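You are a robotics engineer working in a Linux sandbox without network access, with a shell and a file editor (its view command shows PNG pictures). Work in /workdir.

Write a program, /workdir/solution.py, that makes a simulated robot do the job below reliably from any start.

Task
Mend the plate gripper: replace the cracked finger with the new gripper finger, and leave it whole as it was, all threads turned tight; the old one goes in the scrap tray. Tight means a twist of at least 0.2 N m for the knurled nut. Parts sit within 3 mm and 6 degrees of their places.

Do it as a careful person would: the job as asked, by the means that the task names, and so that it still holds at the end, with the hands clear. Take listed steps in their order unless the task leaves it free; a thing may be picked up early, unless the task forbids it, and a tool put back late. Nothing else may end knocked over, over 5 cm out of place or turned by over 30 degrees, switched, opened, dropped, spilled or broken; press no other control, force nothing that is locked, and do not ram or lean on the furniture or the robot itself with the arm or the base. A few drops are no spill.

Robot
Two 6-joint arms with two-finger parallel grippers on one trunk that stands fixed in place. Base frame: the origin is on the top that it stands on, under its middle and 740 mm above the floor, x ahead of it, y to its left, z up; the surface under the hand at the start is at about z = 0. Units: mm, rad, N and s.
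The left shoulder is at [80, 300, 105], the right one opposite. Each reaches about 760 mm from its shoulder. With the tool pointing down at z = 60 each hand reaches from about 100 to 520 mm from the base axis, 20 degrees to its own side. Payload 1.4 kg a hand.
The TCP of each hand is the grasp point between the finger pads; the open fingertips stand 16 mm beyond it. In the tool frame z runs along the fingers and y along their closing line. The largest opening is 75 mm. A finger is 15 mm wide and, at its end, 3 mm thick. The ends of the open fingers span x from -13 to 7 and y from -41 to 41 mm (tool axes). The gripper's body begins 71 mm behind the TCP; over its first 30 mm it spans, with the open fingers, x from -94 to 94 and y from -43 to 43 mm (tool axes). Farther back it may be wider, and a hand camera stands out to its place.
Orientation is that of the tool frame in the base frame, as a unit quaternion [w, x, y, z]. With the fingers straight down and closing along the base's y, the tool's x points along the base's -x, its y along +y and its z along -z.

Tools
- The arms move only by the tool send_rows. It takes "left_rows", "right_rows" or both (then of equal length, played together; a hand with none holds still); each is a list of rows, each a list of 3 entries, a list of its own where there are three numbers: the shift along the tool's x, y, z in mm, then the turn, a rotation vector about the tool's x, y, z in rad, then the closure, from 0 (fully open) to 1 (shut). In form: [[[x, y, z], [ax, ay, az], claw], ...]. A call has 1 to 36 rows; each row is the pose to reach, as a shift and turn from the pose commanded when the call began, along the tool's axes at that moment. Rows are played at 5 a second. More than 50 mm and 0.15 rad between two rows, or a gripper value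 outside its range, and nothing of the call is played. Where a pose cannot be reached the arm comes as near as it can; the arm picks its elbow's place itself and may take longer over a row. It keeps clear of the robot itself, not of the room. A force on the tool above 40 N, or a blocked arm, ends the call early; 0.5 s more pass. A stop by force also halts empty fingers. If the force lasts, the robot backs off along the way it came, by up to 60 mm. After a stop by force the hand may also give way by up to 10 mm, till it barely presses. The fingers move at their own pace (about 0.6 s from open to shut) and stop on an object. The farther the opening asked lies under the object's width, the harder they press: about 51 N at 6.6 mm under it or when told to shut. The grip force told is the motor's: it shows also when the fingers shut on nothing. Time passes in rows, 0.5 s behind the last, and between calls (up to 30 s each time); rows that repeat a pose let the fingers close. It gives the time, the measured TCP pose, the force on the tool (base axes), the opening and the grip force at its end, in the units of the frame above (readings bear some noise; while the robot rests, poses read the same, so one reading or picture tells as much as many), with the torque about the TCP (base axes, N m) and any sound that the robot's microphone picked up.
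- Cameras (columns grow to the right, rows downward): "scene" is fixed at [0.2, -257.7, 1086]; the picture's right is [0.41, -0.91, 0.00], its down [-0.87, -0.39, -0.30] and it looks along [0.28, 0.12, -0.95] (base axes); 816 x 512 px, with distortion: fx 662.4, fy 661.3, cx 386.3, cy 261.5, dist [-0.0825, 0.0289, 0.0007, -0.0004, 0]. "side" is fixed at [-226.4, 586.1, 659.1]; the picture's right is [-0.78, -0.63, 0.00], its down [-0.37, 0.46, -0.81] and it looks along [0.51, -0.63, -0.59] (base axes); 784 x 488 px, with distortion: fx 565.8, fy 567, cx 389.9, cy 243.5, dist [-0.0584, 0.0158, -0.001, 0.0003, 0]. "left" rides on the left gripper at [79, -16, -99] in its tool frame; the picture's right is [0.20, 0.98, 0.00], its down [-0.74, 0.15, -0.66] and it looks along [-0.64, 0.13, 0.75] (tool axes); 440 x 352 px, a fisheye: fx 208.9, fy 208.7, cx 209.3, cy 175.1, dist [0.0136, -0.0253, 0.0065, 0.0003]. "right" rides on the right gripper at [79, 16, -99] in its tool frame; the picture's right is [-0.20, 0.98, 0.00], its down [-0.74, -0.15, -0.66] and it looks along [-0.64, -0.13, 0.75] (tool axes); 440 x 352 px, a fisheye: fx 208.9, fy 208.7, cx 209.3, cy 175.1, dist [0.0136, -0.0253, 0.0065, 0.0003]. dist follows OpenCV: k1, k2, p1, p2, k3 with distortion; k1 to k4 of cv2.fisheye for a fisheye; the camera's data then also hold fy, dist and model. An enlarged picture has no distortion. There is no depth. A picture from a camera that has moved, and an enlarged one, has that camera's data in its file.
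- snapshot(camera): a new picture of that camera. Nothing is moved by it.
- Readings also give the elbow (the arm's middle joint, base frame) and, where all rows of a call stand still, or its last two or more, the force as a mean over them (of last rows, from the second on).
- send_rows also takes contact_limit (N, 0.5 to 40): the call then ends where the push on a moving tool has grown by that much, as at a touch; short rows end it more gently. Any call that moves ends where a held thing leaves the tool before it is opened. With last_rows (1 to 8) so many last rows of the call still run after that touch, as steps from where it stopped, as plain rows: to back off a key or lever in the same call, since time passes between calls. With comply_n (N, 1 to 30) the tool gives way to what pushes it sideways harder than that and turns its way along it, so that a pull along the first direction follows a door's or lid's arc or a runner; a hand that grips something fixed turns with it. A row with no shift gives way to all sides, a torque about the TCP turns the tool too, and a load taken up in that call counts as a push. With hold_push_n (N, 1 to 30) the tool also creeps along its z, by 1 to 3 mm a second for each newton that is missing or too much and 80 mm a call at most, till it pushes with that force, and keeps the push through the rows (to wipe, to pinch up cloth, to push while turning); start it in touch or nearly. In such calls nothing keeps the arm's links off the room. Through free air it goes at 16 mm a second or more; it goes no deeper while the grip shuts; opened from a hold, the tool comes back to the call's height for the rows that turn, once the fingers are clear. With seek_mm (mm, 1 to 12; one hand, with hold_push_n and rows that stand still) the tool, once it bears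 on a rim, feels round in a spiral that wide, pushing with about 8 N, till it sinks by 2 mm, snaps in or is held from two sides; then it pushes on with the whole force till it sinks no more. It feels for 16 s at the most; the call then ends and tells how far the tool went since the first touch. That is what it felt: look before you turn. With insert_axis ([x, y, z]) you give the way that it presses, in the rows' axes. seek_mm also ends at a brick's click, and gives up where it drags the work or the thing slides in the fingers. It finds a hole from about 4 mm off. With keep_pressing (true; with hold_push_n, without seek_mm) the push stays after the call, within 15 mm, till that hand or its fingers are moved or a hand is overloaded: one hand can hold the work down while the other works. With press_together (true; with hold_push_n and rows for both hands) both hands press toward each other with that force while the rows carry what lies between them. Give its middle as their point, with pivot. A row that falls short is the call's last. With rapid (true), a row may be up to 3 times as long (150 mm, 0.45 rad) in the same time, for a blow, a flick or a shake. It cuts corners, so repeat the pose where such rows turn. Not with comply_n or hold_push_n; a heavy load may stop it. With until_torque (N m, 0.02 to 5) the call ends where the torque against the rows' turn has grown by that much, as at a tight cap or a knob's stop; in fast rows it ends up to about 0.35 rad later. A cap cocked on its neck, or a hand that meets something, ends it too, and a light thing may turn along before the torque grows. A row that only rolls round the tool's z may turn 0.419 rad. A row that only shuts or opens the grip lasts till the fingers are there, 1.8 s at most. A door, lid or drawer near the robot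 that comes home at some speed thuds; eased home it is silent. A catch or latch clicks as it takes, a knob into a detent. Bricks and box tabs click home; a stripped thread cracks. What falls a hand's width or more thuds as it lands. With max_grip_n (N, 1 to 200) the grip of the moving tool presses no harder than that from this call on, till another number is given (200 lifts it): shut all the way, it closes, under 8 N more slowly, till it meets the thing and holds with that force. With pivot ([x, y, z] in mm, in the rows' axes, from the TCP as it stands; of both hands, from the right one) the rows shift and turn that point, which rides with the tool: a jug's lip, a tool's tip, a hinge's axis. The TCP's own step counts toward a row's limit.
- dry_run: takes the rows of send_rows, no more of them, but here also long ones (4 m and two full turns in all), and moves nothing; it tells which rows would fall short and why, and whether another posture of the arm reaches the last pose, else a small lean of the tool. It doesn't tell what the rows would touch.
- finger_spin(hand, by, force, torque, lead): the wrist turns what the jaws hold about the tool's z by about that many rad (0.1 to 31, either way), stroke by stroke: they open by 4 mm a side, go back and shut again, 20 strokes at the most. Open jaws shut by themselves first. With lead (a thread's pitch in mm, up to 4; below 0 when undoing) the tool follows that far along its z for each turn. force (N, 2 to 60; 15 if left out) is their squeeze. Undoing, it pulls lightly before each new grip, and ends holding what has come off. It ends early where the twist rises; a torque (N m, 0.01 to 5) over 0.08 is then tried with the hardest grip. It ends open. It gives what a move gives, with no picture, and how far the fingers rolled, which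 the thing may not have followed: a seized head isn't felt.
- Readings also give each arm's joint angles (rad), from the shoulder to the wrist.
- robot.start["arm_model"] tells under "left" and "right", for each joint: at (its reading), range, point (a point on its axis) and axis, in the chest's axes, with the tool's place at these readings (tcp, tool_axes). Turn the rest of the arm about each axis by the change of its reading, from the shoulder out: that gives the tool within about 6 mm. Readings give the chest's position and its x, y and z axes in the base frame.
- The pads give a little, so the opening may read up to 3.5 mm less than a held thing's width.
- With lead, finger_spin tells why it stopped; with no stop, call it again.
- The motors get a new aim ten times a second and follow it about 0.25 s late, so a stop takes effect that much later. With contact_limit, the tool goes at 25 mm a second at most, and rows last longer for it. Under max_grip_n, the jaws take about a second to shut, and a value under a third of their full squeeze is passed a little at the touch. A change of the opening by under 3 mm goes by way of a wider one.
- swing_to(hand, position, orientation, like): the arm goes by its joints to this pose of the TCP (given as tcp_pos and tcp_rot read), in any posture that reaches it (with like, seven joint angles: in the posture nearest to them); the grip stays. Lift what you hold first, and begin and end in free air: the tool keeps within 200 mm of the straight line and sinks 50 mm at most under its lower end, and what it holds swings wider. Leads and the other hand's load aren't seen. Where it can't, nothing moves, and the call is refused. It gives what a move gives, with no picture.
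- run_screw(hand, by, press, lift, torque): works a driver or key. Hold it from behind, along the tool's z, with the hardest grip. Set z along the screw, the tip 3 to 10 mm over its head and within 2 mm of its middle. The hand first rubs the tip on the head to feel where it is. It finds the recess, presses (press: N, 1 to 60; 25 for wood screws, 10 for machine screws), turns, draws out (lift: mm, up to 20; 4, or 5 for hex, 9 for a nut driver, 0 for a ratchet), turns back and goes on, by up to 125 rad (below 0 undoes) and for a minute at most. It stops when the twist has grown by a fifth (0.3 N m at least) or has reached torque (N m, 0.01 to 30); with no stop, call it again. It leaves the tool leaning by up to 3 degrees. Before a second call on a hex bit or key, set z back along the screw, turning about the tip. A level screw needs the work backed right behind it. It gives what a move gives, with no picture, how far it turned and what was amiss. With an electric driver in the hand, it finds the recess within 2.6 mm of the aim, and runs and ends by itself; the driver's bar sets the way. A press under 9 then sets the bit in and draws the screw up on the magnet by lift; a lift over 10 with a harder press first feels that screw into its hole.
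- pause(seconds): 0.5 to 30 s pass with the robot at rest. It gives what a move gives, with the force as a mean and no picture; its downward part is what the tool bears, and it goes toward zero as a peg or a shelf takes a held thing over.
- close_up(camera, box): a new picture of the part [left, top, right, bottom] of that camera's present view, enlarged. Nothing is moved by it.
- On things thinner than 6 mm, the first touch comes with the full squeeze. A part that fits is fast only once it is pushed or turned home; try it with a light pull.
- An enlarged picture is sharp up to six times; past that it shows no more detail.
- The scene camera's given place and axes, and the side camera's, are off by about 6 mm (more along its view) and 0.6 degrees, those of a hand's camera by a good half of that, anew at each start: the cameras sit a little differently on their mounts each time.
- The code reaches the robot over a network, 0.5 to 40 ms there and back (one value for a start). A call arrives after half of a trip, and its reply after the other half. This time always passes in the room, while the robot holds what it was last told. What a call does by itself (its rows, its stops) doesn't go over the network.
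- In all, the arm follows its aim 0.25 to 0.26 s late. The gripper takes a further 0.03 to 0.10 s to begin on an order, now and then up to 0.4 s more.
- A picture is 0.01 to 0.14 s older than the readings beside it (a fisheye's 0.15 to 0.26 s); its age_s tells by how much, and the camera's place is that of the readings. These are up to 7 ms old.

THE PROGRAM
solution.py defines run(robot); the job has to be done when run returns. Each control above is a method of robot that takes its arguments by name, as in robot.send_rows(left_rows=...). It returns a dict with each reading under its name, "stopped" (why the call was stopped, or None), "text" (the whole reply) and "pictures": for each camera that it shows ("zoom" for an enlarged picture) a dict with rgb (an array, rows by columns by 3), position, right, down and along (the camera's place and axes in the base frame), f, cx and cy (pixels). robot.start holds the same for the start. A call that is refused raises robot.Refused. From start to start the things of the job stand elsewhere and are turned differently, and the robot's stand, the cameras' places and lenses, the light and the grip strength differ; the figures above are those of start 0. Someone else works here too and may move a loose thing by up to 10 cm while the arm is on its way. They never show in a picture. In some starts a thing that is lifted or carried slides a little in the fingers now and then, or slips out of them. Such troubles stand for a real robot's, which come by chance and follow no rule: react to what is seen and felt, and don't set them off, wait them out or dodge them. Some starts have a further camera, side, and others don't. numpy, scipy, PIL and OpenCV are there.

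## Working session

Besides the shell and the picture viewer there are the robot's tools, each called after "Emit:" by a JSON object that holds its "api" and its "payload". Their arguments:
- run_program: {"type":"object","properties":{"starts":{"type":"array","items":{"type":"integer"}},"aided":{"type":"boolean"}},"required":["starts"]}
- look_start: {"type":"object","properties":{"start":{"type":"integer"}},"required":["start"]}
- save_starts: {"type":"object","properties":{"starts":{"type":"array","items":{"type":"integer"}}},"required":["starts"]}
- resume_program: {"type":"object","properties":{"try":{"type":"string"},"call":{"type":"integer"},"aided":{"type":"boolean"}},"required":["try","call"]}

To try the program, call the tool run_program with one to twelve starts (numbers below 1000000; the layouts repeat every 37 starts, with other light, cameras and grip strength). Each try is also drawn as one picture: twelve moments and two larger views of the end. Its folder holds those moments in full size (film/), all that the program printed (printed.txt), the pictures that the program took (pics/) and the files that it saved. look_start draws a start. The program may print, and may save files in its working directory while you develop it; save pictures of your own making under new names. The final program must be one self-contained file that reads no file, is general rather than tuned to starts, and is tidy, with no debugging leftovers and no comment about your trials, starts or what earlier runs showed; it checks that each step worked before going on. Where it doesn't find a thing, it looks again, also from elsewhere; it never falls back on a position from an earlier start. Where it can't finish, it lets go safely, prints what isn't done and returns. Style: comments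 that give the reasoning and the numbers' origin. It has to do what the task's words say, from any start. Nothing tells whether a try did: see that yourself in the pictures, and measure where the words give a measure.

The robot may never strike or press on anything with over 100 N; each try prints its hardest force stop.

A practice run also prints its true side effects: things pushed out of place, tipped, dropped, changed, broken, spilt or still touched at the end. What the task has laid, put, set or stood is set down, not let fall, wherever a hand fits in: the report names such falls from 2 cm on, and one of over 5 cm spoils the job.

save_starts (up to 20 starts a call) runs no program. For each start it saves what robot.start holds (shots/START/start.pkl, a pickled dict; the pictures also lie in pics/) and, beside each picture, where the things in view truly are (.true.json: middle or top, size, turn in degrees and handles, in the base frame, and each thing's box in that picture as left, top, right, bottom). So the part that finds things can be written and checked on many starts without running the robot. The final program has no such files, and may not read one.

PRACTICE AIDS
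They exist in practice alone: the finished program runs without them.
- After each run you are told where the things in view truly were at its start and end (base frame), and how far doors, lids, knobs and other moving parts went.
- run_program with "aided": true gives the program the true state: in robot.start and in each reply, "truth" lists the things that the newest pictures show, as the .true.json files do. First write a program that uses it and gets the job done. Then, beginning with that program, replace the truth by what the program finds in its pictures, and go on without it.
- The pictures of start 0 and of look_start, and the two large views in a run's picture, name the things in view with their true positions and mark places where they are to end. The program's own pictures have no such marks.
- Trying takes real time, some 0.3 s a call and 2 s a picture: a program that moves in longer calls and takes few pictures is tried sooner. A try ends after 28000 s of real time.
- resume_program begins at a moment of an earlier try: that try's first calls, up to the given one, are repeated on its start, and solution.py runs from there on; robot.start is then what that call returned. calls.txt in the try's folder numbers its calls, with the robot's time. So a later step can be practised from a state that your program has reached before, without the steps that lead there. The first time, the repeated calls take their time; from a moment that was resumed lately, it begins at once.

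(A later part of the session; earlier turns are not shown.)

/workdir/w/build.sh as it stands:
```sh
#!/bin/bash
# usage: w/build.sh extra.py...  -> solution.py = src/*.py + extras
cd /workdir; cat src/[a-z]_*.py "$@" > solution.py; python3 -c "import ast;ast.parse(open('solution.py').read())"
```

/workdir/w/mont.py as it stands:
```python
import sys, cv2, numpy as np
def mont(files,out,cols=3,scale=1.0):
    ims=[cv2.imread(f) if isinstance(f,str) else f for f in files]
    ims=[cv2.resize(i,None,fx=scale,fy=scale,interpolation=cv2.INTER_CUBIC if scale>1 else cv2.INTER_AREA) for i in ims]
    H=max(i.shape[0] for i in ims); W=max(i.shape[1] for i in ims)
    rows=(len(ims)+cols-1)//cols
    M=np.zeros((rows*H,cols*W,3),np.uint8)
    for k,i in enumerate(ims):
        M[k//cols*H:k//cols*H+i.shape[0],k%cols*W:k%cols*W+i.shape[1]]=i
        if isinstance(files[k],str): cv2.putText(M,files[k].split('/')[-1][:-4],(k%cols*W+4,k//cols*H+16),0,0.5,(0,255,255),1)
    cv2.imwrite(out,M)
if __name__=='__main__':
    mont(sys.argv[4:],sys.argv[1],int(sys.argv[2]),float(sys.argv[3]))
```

```bash
cd /workdir && w/build.sh && md5sum solution.py && awk 'length>120' solution.py | wc -l && diff solution.py w/clean_048.py; cp -r src w/src_bak8
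```

```text
e529b7dacef26b631a7531482e57bd55  solution.py
0
1374,1376c1374,1375
<                 # A poor fit may be to something else: a finger's hole matches half of the nut's outline.
<                 if not fit or thing in self.parts and fit.share < 0.65:
<                     finders[thing]()  # it may just be hidden; a hand looks again before it touches it
---
>                 else:  # it may just be hidden; a hand looks again before it touches it
>                     finders[thing]()
1800,1803c1799,1800
<         # A reading at rest may sag to half of the true twist. Then the wrist is wound up again, by 0.05 rad,
<         # which makes 0.4 N m and turns the nut by about a degree.
<         again = (spanner.feel(spanner.yaw() - 0.05) for _ in range(3))
<         if spanner.tighten(TIGHT + 0.15, 0.4) > TIGHT or any(twist > TIGHT for twist in again):
---
>         # A reading at rest may sag to half of the true twist; then there is a second one, 3 degrees on.
>         if spanner.tighten(TIGHT + 0.15, 0.4) > TIGHT or spanner.feel(spanner.yaw() - 0.08) > TIGHT:
```

Emit:
{"api": "run_program", "payload": {"starts": [1012,1013,1014,1015,1016,1017,1018,1019,1020,1021,1022,1023]}}

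```text
start 1012: the program ran to its end; ended at 854 s after 506 calls; force stops 0; side effects: none; picture: runs/052_start1012/film.png
truly, at the start (base frame, mm): gripper finger middle [257.0, 108.0, 42.0], turned 90.0 degrees; finger clamp middle [307.0, 108.0, 52.0], turned -90.0 degrees; gripper finger middle [194.0, -121.0, 23.0], turned -80.0 degrees; finger clamp middle [307.0, -8.0, 52.0], turned -90.0 degrees; knurled nut middle [318.0, 108.0, 65.0], turned -90.0 degrees; knurled nut middle [318.0, -8.0, 65.0], turned -90.0 degrees; cracked finger middle [257.0, -8.0, 42.0], turned -90.0 degrees; scrap top [262.0, 239.0, 4.0], turned -74.0 degrees; leaflet middle [512.0, -318.0, 133.0], turned -93.0 degrees; scrap tray middle [262.0, 239.0, 15.0], turned -74.0 degrees; spares rest middle [195.0, -121.0, 9.0], turned -80.0 degrees
truly, at the end (base frame, mm): gripper finger middle [257.0, 108.0, 42.0], turned 90.0 degrees; finger clamp middle [307.0, 108.0, 52.0], turned -90.0 degrees; gripper finger middle [256.0, -8.0, 42.0], turned -90.0 degrees; finger clamp middle [307.0, -8.0, 52.0], turned -90.0 degrees; knurled nut middle [318.0, 108.0, 65.0], turned -111.0 degrees; knurled nut middle [318.0, -8.0, 65.0], turned 82.0 degrees; cracked finger middle [256.0, 245.0, 10.0], turned -73.0 degrees; scrap top [259.0, 245.0, 4.0], turned -74.0 degrees; scrap tray middle [259.0, 245.0, 15.0], turned -74.0 degrees; spares rest middle [195.0, -121.0, 9.0], turned -80.0 degrees
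The plate gripper is mended.

start 1013: the program ran to its end; ended at 710 s after 414 calls; force stops 0; side effects: none; picture: runs/052_start1013/film.png
truly, at the start (base frame, mm): gripper finger middle [257.0, 8.0, 42.0], turned 90.0 degrees; finger clamp middle [307.0, 8.0, 52.0], turned -90.0 degrees; gripper finger middle [220.0, -202.0, 23.0], turned -71.0 degrees; finger clamp middle [307.0, -108.0, 52.0], turned -90.0 degrees; knurled nut middle [318.0, 8.0, 65.0], turned -90.0 degrees; knurled nut middle [318.0, -108.0, 65.0], turned -90.0 degrees; cracked finger middle [257.0, -108.0, 42.0], turned -90.0 degrees; scrap top [216.0, 136.0, 4.0], turned -84.0 degrees; leaflet middle [518.0, -355.0, 133.0], turned -88.0 degrees; spares rest middle [221.0, -202.0, 9.0], turned -71.0 degrees; scrap tray middle [216.0, 136.0, 15.0], turned -84.0 degrees
truly, at the end (base frame, mm): gripper finger middle [257.0, 8.0, 42.0], turned 90.0 degrees; finger clamp middle [307.0, 8.0, 52.0], turned -90.0 degrees; gripper finger middle [257.0, -109.0, 42.0], turned -88.0 degrees; finger clamp middle [307.0, -108.0, 52.0], turned -90.0 degrees; knurled nut middle [318.0, 8.0, 65.0], turned -111.0 degrees; knurled nut middle [318.0, -108.0, 65.0], turned 58.0 degrees; cracked finger middle [215.0, 128.0, 10.0], turned -84.0 degrees; scrap top [216.0, 129.0, 4.0], turned -84.0 degrees; spares rest middle [221.0, -202.0, 9.0], turned -71.0 degrees; scrap tray middle [216.0, 129.0, 15.0], turned -84.0 degrees; leaflet middle [518.0, -355.0, 133.0], turned -88.0 degrees
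The plate gripper is mended.

start 1014: the program ran to its end; ended at 828 s after 495 calls; force stops 0; side effects: none; picture: runs/052_start1014/film.png
truly, at the start (base frame, mm): gripper finger middle [257.0, 108.0, 42.0], turned 90.0 degrees; finger clamp middle [307.0, 108.0, 52.0], turned -90.0 degrees; gripper finger middle [237.0, -121.0, 23.0], turned -112.0 degrees; finger clamp middle [307.0, -8.0, 52.0], turned -90.0 degrees; knurled nut middle [318.0, 108.0, 65.0], turned -90.0 degrees; knurled nut middle [318.0, -8.0, 65.0], turned -90.0 degrees; cracked finger middle [257.0, -8.0, 42.0], turned -90.0 degrees; scrap top [370.0, 205.0, 4.0], turned -86.0 degrees; scrap tray middle [370.0, 205.0, 15.0], turned -86.0 degrees; leaflet middle [552.0, -282.0, 133.0], turned -80.0 degrees; spares rest middle [238.0, -121.0, 9.0], turned -112.0 degrees
truly, at the end (base frame, mm): gripper finger middle [257.0, 108.0, 42.0], turned 90.0 degrees; finger clamp middle [307.0, 108.0, 52.0], turned -90.0 degrees; gripper finger middle [256.0, -8.0, 42.0], turned -90.0 degrees; finger clamp middle [307.0, -8.0, 52.0], turned -88.0 degrees; knurled nut middle [318.0, 108.0, 65.0], turned -112.0 degrees; knurled nut middle [318.0, -8.0, 65.0], turned -147.0 degrees; cracked finger middle [369.0, 204.0, 10.0], turned -88.0 degrees; scrap top [370.0, 199.0, 4.0], turned -88.0 degrees; scrap tray middle [370.0, 199.0, 15.0], turned -88.0 degrees; spares rest middle [238.0, -121.0, 9.0], turned -112.0 degrees
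The plate gripper is mended.

start 1015: the program ran to its end; ended at 736 s after 434 calls; force stops 0; side effects: none; picture: runs/052_start1015/film.png
truly, at the start (base frame, mm): gripper finger middle [207.0, 58.0, 42.0], turned 90.0 degrees; finger clamp middle [257.0, 58.0, 52.0], turned -90.0 degrees; gripper finger middle [270.0, -160.0, 23.0], turned -65.0 degrees; finger clamp middle [257.0, -58.0, 52.0], turned -90.0 degrees; knurled nut middle [268.0, 58.0, 65.0], turned -90.0 degrees; knurled nut middle [268.0, -58.0, 65.0], turned -90.0 degrees; cracked finger middle [207.0, -58.0, 42.0], turned -90.0 degrees; scrap top [260.0, 194.0, 4.0], turned -89.0 degrees; leaflet middle [515.0, -337.0, 133.0], turned -98.0 degrees; scrap tray middle [260.0, 194.0, 15.0], turned -89.0 degrees; spares rest middle [271.0, -160.0, 9.0], turned -65.0 degrees
truly, at the end (base frame, mm): gripper finger middle [207.0, 58.0, 42.0], turned 90.0 degrees; finger clamp middle [257.0, 58.0, 52.0], turned -90.0 degrees; gripper finger middle [207.0, -60.0, 42.0], turned -88.0 degrees; finger clamp middle [257.0, -58.0, 52.0], turned -88.0 degrees; knurled nut middle [268.0, 58.0, 65.0], turned -111.0 degrees; knurled nut middle [268.0, -58.0, 65.0], turned 75.0 degrees; cracked finger middle [256.0, 192.0, 10.0], turned -89.0 degrees; scrap top [259.0, 186.0, 4.0], turned -89.0 degrees; scrap tray middle [259.0, 186.0, 15.0], turned -89.0 degrees; spares rest middle [271.0, -160.0, 9.0], turned -65.0 degrees
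The plate gripper is mended.

start 1016: the program ran to its end; ended at 735 s after 435 calls; force stops 0; side effects: none; picture: runs/052_start1016/film.png
truly, at the start (base frame, mm): gripper finger middle [257.0, 8.0, 42.0], turned 90.0 degrees; finger clamp middle [307.0, 8.0, 52.0], turned -90.0 degrees; gripper finger middle [244.0, -233.0, 23.0], turned -71.0 degrees; finger clamp middle [307.0, -108.0, 52.0], turned -90.0 degrees; knurled nut middle [318.0, 8.0, 65.0], turned -90.0 degrees; knurled nut middle [318.0, -108.0, 65.0], turned -90.0 degrees; cracked finger middle [257.0, -108.0, 42.0], turned -90.0 degrees; scrap top [230.0, 171.0, 4.0], turned -125.0 degrees; leaflet middle [581.0, -366.0, 133.0], turned -86.0 degrees; spares rest middle [245.0, -232.0, 9.0], turned -71.0 degrees; scrap tray middle [230.0, 171.0, 15.0], turned -125.0 degrees
truly, at the end (base frame, mm): gripper finger middle [257.0, 8.0, 42.0], turned 90.0 degrees; finger clamp middle [307.0, 8.0, 52.0], turned -90.0 degrees; gripper finger middle [256.0, -108.0, 42.0], turned -90.0 degrees; finger clamp middle [307.0, -108.0, 52.0], turned -90.0 degrees; knurled nut middle [318.0, 8.0, 65.0], turned -111.0 degrees; knurled nut middle [318.0, -108.0, 65.0], turned 56.0 degrees; cracked finger middle [229.0, 169.0, 10.0], turned -125.0 degrees; scrap top [226.0, 164.0, 4.0], turned -125.0 degrees; spares rest middle [245.0, -232.0, 9.0], turned -71.0 degrees; scrap tray middle [226.0, 164.0, 15.0], turned -125.0 degrees
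The plate gripper is mended.

start 1017: the program ran to its end; ended at 716 s after 429 calls; force stops 0; side effects: none; picture: runs/052_start1017/film.png
truly, at the start (base frame, mm): gripper finger middle [257.0, 8.0, 42.0], turned 90.0 degrees; finger clamp middle [307.0, 8.0, 52.0], turned -90.0 degrees; gripper finger middle [165.0, -178.0, 23.0], turned -112.0 degrees; finger clamp middle [307.0, -108.0, 52.0], turned -90.0 degrees; knurled nut middle [318.0, 8.0, 65.0], turned -90.0 degrees; knurled nut middle [318.0, -108.0, 65.0], turned -90.0 degrees; cracked finger middle [257.0, -108.0, 42.0], turned -90.0 degrees; scrap top [217.0, 164.0, 4.0], turned -115.0 degrees; leaflet middle [586.0, -241.0, 133.0], turned -98.0 degrees; scrap tray middle [217.0, 164.0, 15.0], turned -115.0 degrees; spares rest middle [166.0, -179.0, 9.0], turned -112.0 degrees
truly, at the end (base frame, mm): gripper finger middle [257.0, 8.0, 42.0], turned 90.0 degrees; finger clamp middle [307.0, 8.0, 52.0], turned -90.0 degrees; gripper finger middle [257.0, -108.0, 42.0], turned -91.0 degrees; finger clamp middle [307.0, -108.0, 52.0], turned -91.0 degrees; knurled nut middle [318.0, 8.0, 65.0], turned -111.0 degrees; knurled nut middle [318.0, -108.0, 65.0], turned 69.0 degrees; cracked finger middle [215.0, 161.0, 10.0], turned 50.0 degrees; scrap top [213.0, 160.0, 4.0], turned -115.0 degrees; spares rest middle [166.0, -179.0, 9.0], turned -112.0 degrees; scrap tray middle [213.0, 160.0, 15.0], turned -115.0 degrees
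The plate gripper is mended.

start 1018: the program ran to its end; ended at 774 s after 460 calls; force stops 0; side effects: none; picture: runs/052_start1018/film.png
truly, at the start (base frame, mm): gripper finger middle [257.0, 58.0, 42.0], turned 90.0 degrees; finger clamp middle [307.0, 58.0, 52.0], turned -90.0 degrees; gripper finger middle [227.0, -132.0, 23.0], turned -88.0 degrees; finger clamp middle [307.0, -58.0, 52.0], turned -90.0 degrees; knurled nut middle [318.0, 58.0, 65.0], turned -90.0 degrees; knurled nut middle [318.0, -58.0, 65.0], turned -90.0 degrees; cracked finger middle [257.0, -58.0, 42.0], turned -90.0 degrees; scrap top [294.0, 228.0, 4.0], turned -100.0 degrees; scrap tray middle [294.0, 228.0, 15.0], turned -100.0 degrees; leaflet middle [569.0, -259.0, 133.0], turned -96.0 degrees; spares rest middle [228.0, -132.0, 9.0], turned -88.0 degrees
truly, at the end (base frame, mm): gripper finger middle [257.0, 58.0, 42.0], turned 90.0 degrees; finger clamp middle [307.0, 58.0, 52.0], turned -90.0 degrees; gripper finger middle [256.0, -58.0, 42.0], turned -90.0 degrees; finger clamp middle [307.0, -58.0, 52.0], turned -90.0 degrees; knurled nut middle [318.0, 58.0, 65.0], turned -111.0 degrees; knurled nut middle [318.0, -58.0, 65.0], turned -126.0 degrees; cracked finger middle [292.0, 225.0, 10.0], turned -99.0 degrees; scrap top [292.0, 220.0, 4.0], turned -100.0 degrees; scrap tray middle [292.0, 220.0, 15.0], turned -100.0 degrees; spares rest middle [228.0, -132.0, 9.0], turned -88.0 degrees
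The plate gripper is mended.

start 1019: the program ran to its end; ended at 760 s after 438 calls; force stops 0; side effects: none; picture: runs/052_start1019/film.png
truly, at the start (base frame, mm): gripper finger middle [257.0, 8.0, 42.0], turned 90.0 degrees; finger clamp middle [307.0, 8.0, 52.0], turned -90.0 degrees; gripper finger middle [278.0, -190.0, 23.0], turned -76.0 degrees; finger clamp middle [307.0, -108.0, 52.0], turned -90.0 degrees; knurled nut middle [318.0, 8.0, 65.0], turned -90.0 degrees; knurled nut middle [318.0, -108.0, 65.0], turned -90.0 degrees; cracked finger middle [257.0, -108.0, 42.0], turned -90.0 degrees; scrap top [392.0, 179.0, 4.0], turned -92.0 degrees; scrap tray middle [392.0, 179.0, 15.0], turned -92.0 degrees; leaflet middle [560.0, -354.0, 133.0], turned -83.0 degrees; spares rest middle [279.0, -190.0, 9.0], turned -76.0 degrees
truly, at the end (base frame, mm): gripper finger middle [257.0, 8.0, 42.0], turned 90.0 degrees; finger clamp middle [307.0, 8.0, 52.0], turned -90.0 degrees; gripper finger middle [256.0, -109.0, 42.0], turned -89.0 degrees; finger clamp middle [307.0, -108.0, 52.0], turned -90.0 degrees; knurled nut middle [318.0, 8.0, 65.0], turned -111.0 degrees; knurled nut middle [318.0, -108.0, 65.0], turned 64.0 degrees; cracked finger middle [392.0, 174.0, 10.0], turned -92.0 degrees; scrap top [393.0, 171.0, 4.0], turned -92.0 degrees; spares rest middle [279.0, -190.0, 9.0], turned -76.0 degrees
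The plate gripper is mended.

start 1020: the program ran to its end; ended at 867 s after 472 calls; force stops 0; side effects: none; picture: runs/052_start1020/film.png
truly, at the start (base frame, mm): gripper finger middle [157.0, -42.0, 42.0], turned 90.0 degrees; finger clamp middle [207.0, -42.0, 52.0], turned -90.0 degrees; gripper finger middle [312.0, -261.0, 23.0], turned -103.0 degrees; finger clamp middle [207.0, -158.0, 52.0], turned -90.0 degrees; knurled nut middle [218.0, -42.0, 65.0], turned -90.0 degrees; knurled nut middle [218.0, -158.0, 65.0], turned -90.0 degrees; cracked finger middle [157.0, -158.0, 42.0], turned -90.0 degrees; scrap top [191.0, 141.0, 4.0], turned -60.0 degrees; leaflet middle [529.0, -362.0, 133.0], turned -92.0 degrees; spares rest middle [314.0, -261.0, 9.0], turned -103.0 degrees; scrap tray middle [191.0, 141.0, 15.0], turned -60.0 degrees
truly, at the end (base frame, mm): gripper finger middle [157.0, -42.0, 42.0], turned 90.0 degrees; finger clamp middle [207.0, -42.0, 52.0], turned -90.0 degrees; gripper finger middle [156.0, -158.0, 42.0], turned -90.0 degrees; finger clamp middle [207.0, -158.0, 52.0], turned -90.0 degrees; knurled nut middle [218.0, -42.0, 65.0], turned -111.0 degrees; knurled nut middle [218.0, -158.0, 65.0], turned 87.0 degrees; cracked finger middle [193.0, 134.0, 10.0], turned -60.0 degrees; scrap top [194.0, 134.0, 4.0], turned -60.0 degrees; spares rest middle [314.0, -261.0, 9.0], turned -103.0 degrees; scrap tray middle [194.0, 134.0, 15.0], turned -60.0 degrees; leaflet middle [529.0, -362.0, 133.0], turned -92.0 degrees
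The plate gripper is mended.

start 1021: the program ran to its end; ended at 743 s after 427 calls; force stops 0; side effects: none; picture: runs/052_start1021/film.png
truly, at the start (base frame, mm): gripper finger middle [207.0, 8.0, 42.0], turned 90.0 degrees; finger clamp middle [257.0, 8.0, 52.0], turned -90.0 degrees; gripper finger middle [275.0, -216.0, 23.0], turned -90.0 degrees; finger clamp middle [257.0, -108.0, 52.0], turned -90.0 degrees; knurled nut middle [268.0, 8.0, 65.0], turned -90.0 degrees; knurled nut middle [268.0, -108.0, 65.0], turned -90.0 degrees; cracked finger middle [207.0, -108.0, 42.0], turned -90.0 degrees; scrap top [242.0, 148.0, 4.0], turned -76.0 degrees; leaflet middle [528.0, -241.0, 133.0], turned -102.0 degrees; spares rest middle [276.0, -216.0, 9.0], turned -90.0 degrees; scrap tray middle [242.0, 148.0, 15.0], turned -76.0 degrees
truly, at the end (base frame, mm): gripper finger middle [207.0, 8.0, 42.0], turned 90.0 degrees; finger clamp middle [257.0, 8.0, 52.0], turned -90.0 degrees; gripper finger middle [206.0, -108.0, 42.0], turned -89.0 degrees; finger clamp middle [257.0, -108.0, 52.0], turned -88.0 degrees; knurled nut middle [268.0, 8.0, 65.0], turned -111.0 degrees; knurled nut middle [268.0, -108.0, 65.0], turned 75.0 degrees; cracked finger middle [239.0, 147.0, 10.0], turned -76.0 degrees; scrap top [242.0, 141.0, 4.0], turned -76.0 degrees; spares rest middle [276.0, -216.0, 9.0], turned -90.0 degrees; scrap tray middle [242.0, 141.0, 15.0], turned -76.0 degrees
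The plate gripper is mended.

start 1022: the program ran to its end; ended at 771 s after 458 calls; force stops 0; side effects: none; picture: runs/052_start1022/film.png
truly, at the start (base frame, mm): gripper finger middle [207.0, 58.0, 42.0], turned 90.0 degrees; finger clamp middle [257.0, 58.0, 52.0], turned -90.0 degrees; gripper finger middle [211.0, -188.0, 23.0], turned -119.0 degrees; finger clamp middle [257.0, -58.0, 52.0], turned -90.0 degrees; knurled nut middle [268.0, 58.0, 65.0], turned -90.0 degrees; knurled nut middle [268.0, -58.0, 65.0], turned -90.0 degrees; cracked finger middle [207.0, -58.0, 42.0], turned -90.0 degrees; scrap top [336.0, 231.0, 4.0], turned -57.0 degrees; scrap tray middle [336.0, 231.0, 15.0], turned -57.0 degrees; leaflet middle [543.0, -344.0, 133.0], turned -98.0 degrees; spares rest middle [212.0, -189.0, 9.0], turned -119.0 degrees
truly, at the end (base frame, mm): gripper finger middle [207.0, 58.0, 42.0], turned 90.0 degrees; finger clamp middle [257.0, 58.0, 52.0], turned -90.0 degrees; gripper finger middle [206.0, -58.0, 42.0], turned -90.0 degrees; finger clamp middle [257.0, -58.0, 52.0], turned -88.0 degrees; knurled nut middle [268.0, 58.0, 65.0], turned -111.0 degrees; knurled nut middle [268.0, -58.0, 65.0], turned 79.0 degrees; cracked finger middle [337.0, 228.0, 10.0], turned -56.0 degrees; scrap top [340.0, 223.0, 4.0], turned -57.0 degrees; spares rest middle [212.0, -189.0, 9.0], turned -119.0 degrees; scrap tray middle [340.0, 223.0, 15.0], turned -57.0 degrees
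The plate gripper is mended.

start 1023: the program ran to its end; ended at 731 s after 422 calls; force stops 0; side effects: none; picture: runs/052_start1023/film.png
truly, at the start (base frame, mm): gripper finger middle [207.0, 58.0, 42.0], turned 90.0 degrees; finger clamp middle [257.0, 58.0, 52.0], turned -90.0 degrees; gripper finger middle [199.0, -123.0, 23.0], turned -91.0 degrees; finger clamp middle [257.0, -58.0, 52.0], turned -90.0 degrees; knurled nut middle [268.0, 58.0, 65.0], turned -90.0 degrees; knurled nut middle [268.0, -58.0, 65.0], turned -90.0 degrees; cracked finger middle [207.0, -58.0, 42.0], turned -90.0 degrees; scrap top [289.0, 208.0, 4.0], turned -113.0 degrees; leaflet middle [433.0, -341.0, 133.0], turned -94.0 degrees; scrap tray middle [289.0, 208.0, 15.0], turned -113.0 degrees; spares rest middle [201.0, -123.0, 9.0], turned -91.0 degrees
truly, at the end (base frame, mm): gripper finger middle [207.0, 58.0, 42.0], turned 90.0 degrees; finger clamp middle [257.0, 58.0, 52.0], turned -90.0 degrees; gripper finger middle [206.0, -59.0, 42.0], turned -89.0 degrees; finger clamp middle [257.0, -58.0, 52.0], turned -90.0 degrees; knurled nut middle [268.0, 58.0, 65.0], turned -110.0 degrees; knurled nut middle [268.0, -58.0, 65.0], turned 61.0 degrees; cracked finger middle [287.0, 204.0, 10.0], turned -112.0 degrees; scrap top [286.0, 201.0, 4.0], turned -113.0 degrees; scrap tray middle [286.0, 201.0, 15.0], turned -113.0 degrees; leaflet middle [433.0, -341.0, 133.0], turned -94.0 degrees; spares rest middle [201.0, -123.0, 9.0], turned -91.0 degrees
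The plate gripper is mended.
```

```bash
cd /workdir && for d in runs/052_start*; do echo -n "$(basename $d): swing_to at"; grep swing_to $d/calls.txt | awk '{printf " %s(%ds)", $1,$2}'; echo -n "; scene snaps:"; ls $d/pics | grep '_scene.png' | sed 's/_scene.png//' | tr '\n' ' '; echo; done
```

```text
052_start1012: swing_to at 1(1s) 3(3s) 102(220s) 130(278s); scene snaps:000 006 008 013 015 018 
052_start1013: swing_to at 1(1s) 3(3s); scene snaps:000 006 008 013 015 018 
052_start1014: swing_to at 1(1s) 3(3s); scene snaps:000 006 008 013 015 018 
052_start1015: swing_to at 1(1s) 3(3s); scene snaps:000 006 008 013 015 018 
052_start1016: swing_to at 1(1s) 3(3s); scene snaps:000 006 008 013 015 018 
052_start1017: swing_to at 1(1s) 3(3s); scene snaps:000 006 008 013 015 018 
052_start1018: swing_to at 1(1s) 3(3s); scene snaps:000 006 008 013 015 018 
052_start1019: swing_to at 1(1s) 3(3s); scene snaps:000 006 008 013 015 018 
052_start1020: swing_to at 1(1s) 3(3s); scene snaps:000 006 008 015 021 023 026 
052_start1021: swing_to at 1(1s) 3(3s); scene snaps:000 006 008 013 015 018 
052_start1022: swing_to at 1(1s) 3(3s); scene snaps:000 006 008 013 015 018 499 
052_start1023: swing_to at 1(1s) 3(2s); scene snaps:000 005 007 012 014 017 
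```

View /workdir/runs/052_start1012/film.png

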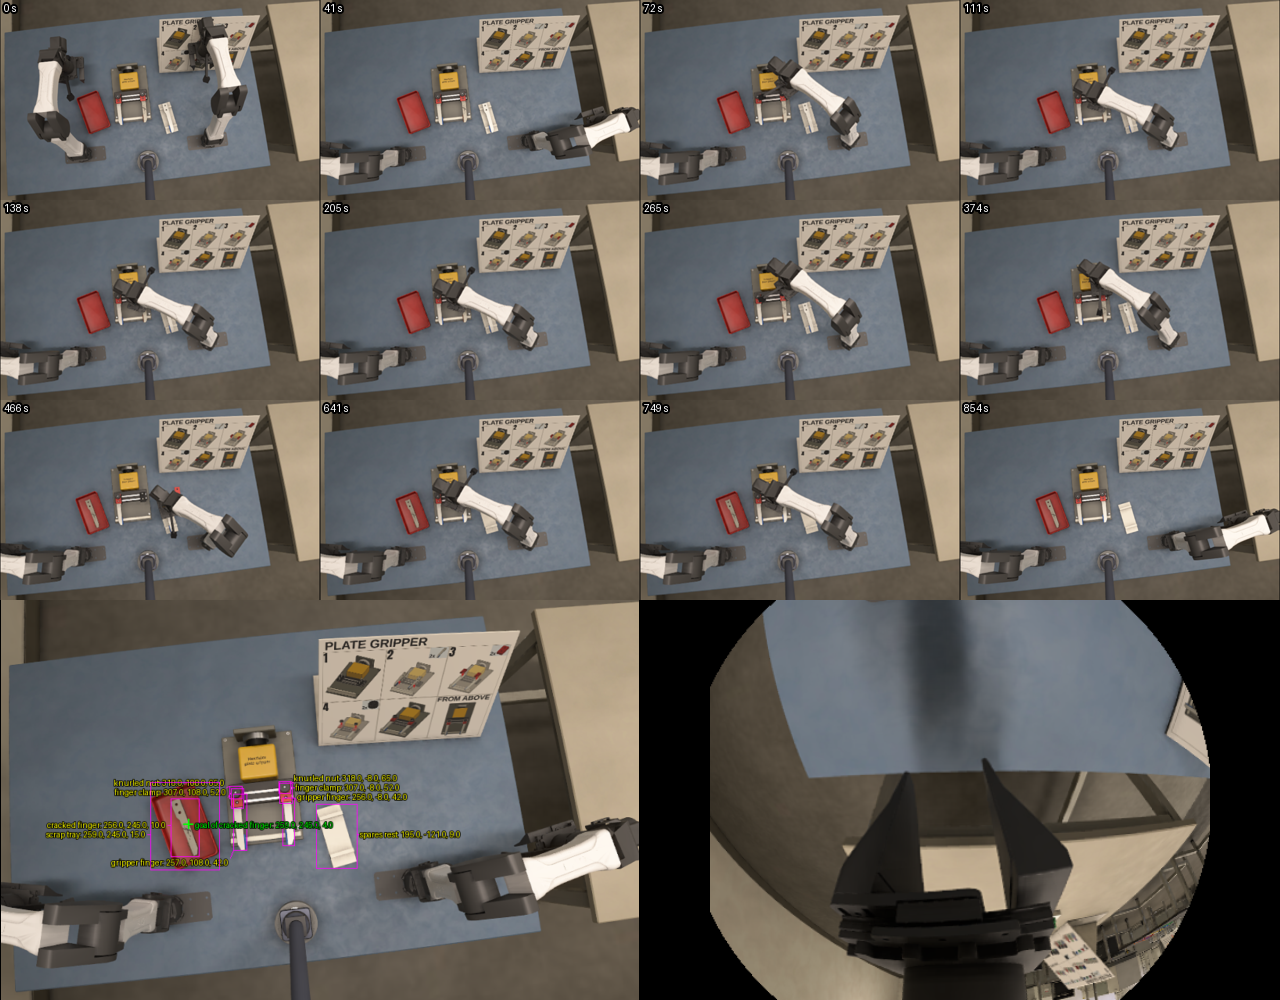

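View /workdir/runs/052_start1014/film.png

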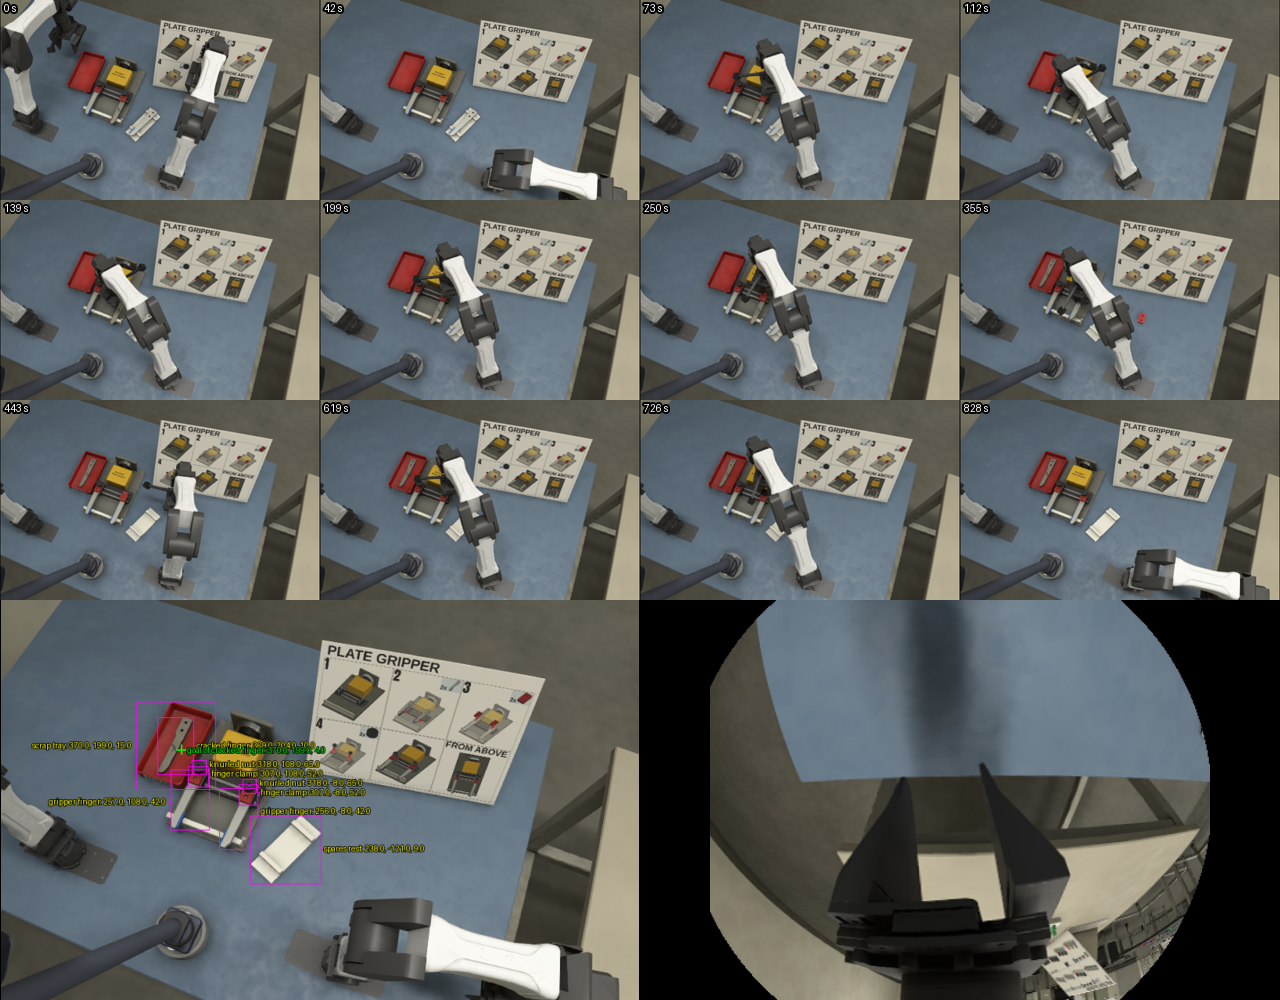

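```bash
cd /workdir/runs/052_start1012 && sed -n '96,140p' calls.txt | tr '\n' ';'; echo; ls pics | grep png | awk -F_ '$1>=95 && $1<=175' | tr '\n' ' '; cd pics; python3 ../../../w/mont.py /tmp/m1.png 4 0.9 $(ls | grep right.png | awk -F_ '$1>=95 && $1<=175' | head -8)
```

```text
96 207.2 s send_rows;97 210.9 s send_rows;98 212.1 s send_rows;99 213.4 s send_rows;100 214.5 s send_rows;101 219.5 s send_rows;102 220.2 s swing_to;103 220.9 s send_rows;104 222.4 s send_rows;105 224.0 s send_rows;106 232.0 s send_rows;107 237.6 s send_rows;108 237.6 s close_up;109 237.8 s close_up;110 238.2 s close_up;111 238.5 s close_up;112 242.5 s send_rows;113 250.5 s send_rows;114 256.0 s send_rows;115 257.1 s pause;116 257.1 s snapshot;117 265.3 s send_rows;118 266.8 s send_rows;119 267.8 s pause;120 267.9 s snapshot;121 269.1 s pause;122 269.1 s close_up;123 269.2 s snapshot;124 271.1 s send_rows;125 272.1 s pause;126 272.2 s snapshot;127 273.7 s send_rows;128 274.8 s send_rows;129 277.9 s send_rows;130 278.7 s swing_to;131 279.4 s send_rows;132 280.7 s send_rows;133 282.3 s send_rows;134 289.5 s send_rows;135 289.5 s close_up;136 289.9 s close_up;137 290.3 s close_up;138 290.6 s close_up;139 295.2 s send_rows;140 303.1 s send_rows;
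104_right.png 131_zoom.png 132_zoom.png 133_zoom.png 134_zoom.png 140_right.png 145_right.png 147_zoom.png 148_right.png 151_right.png 161_zoom.png 162_zoom.png 163_zoom.png 164_zoom.png 170_right.png 175_right.png 
```

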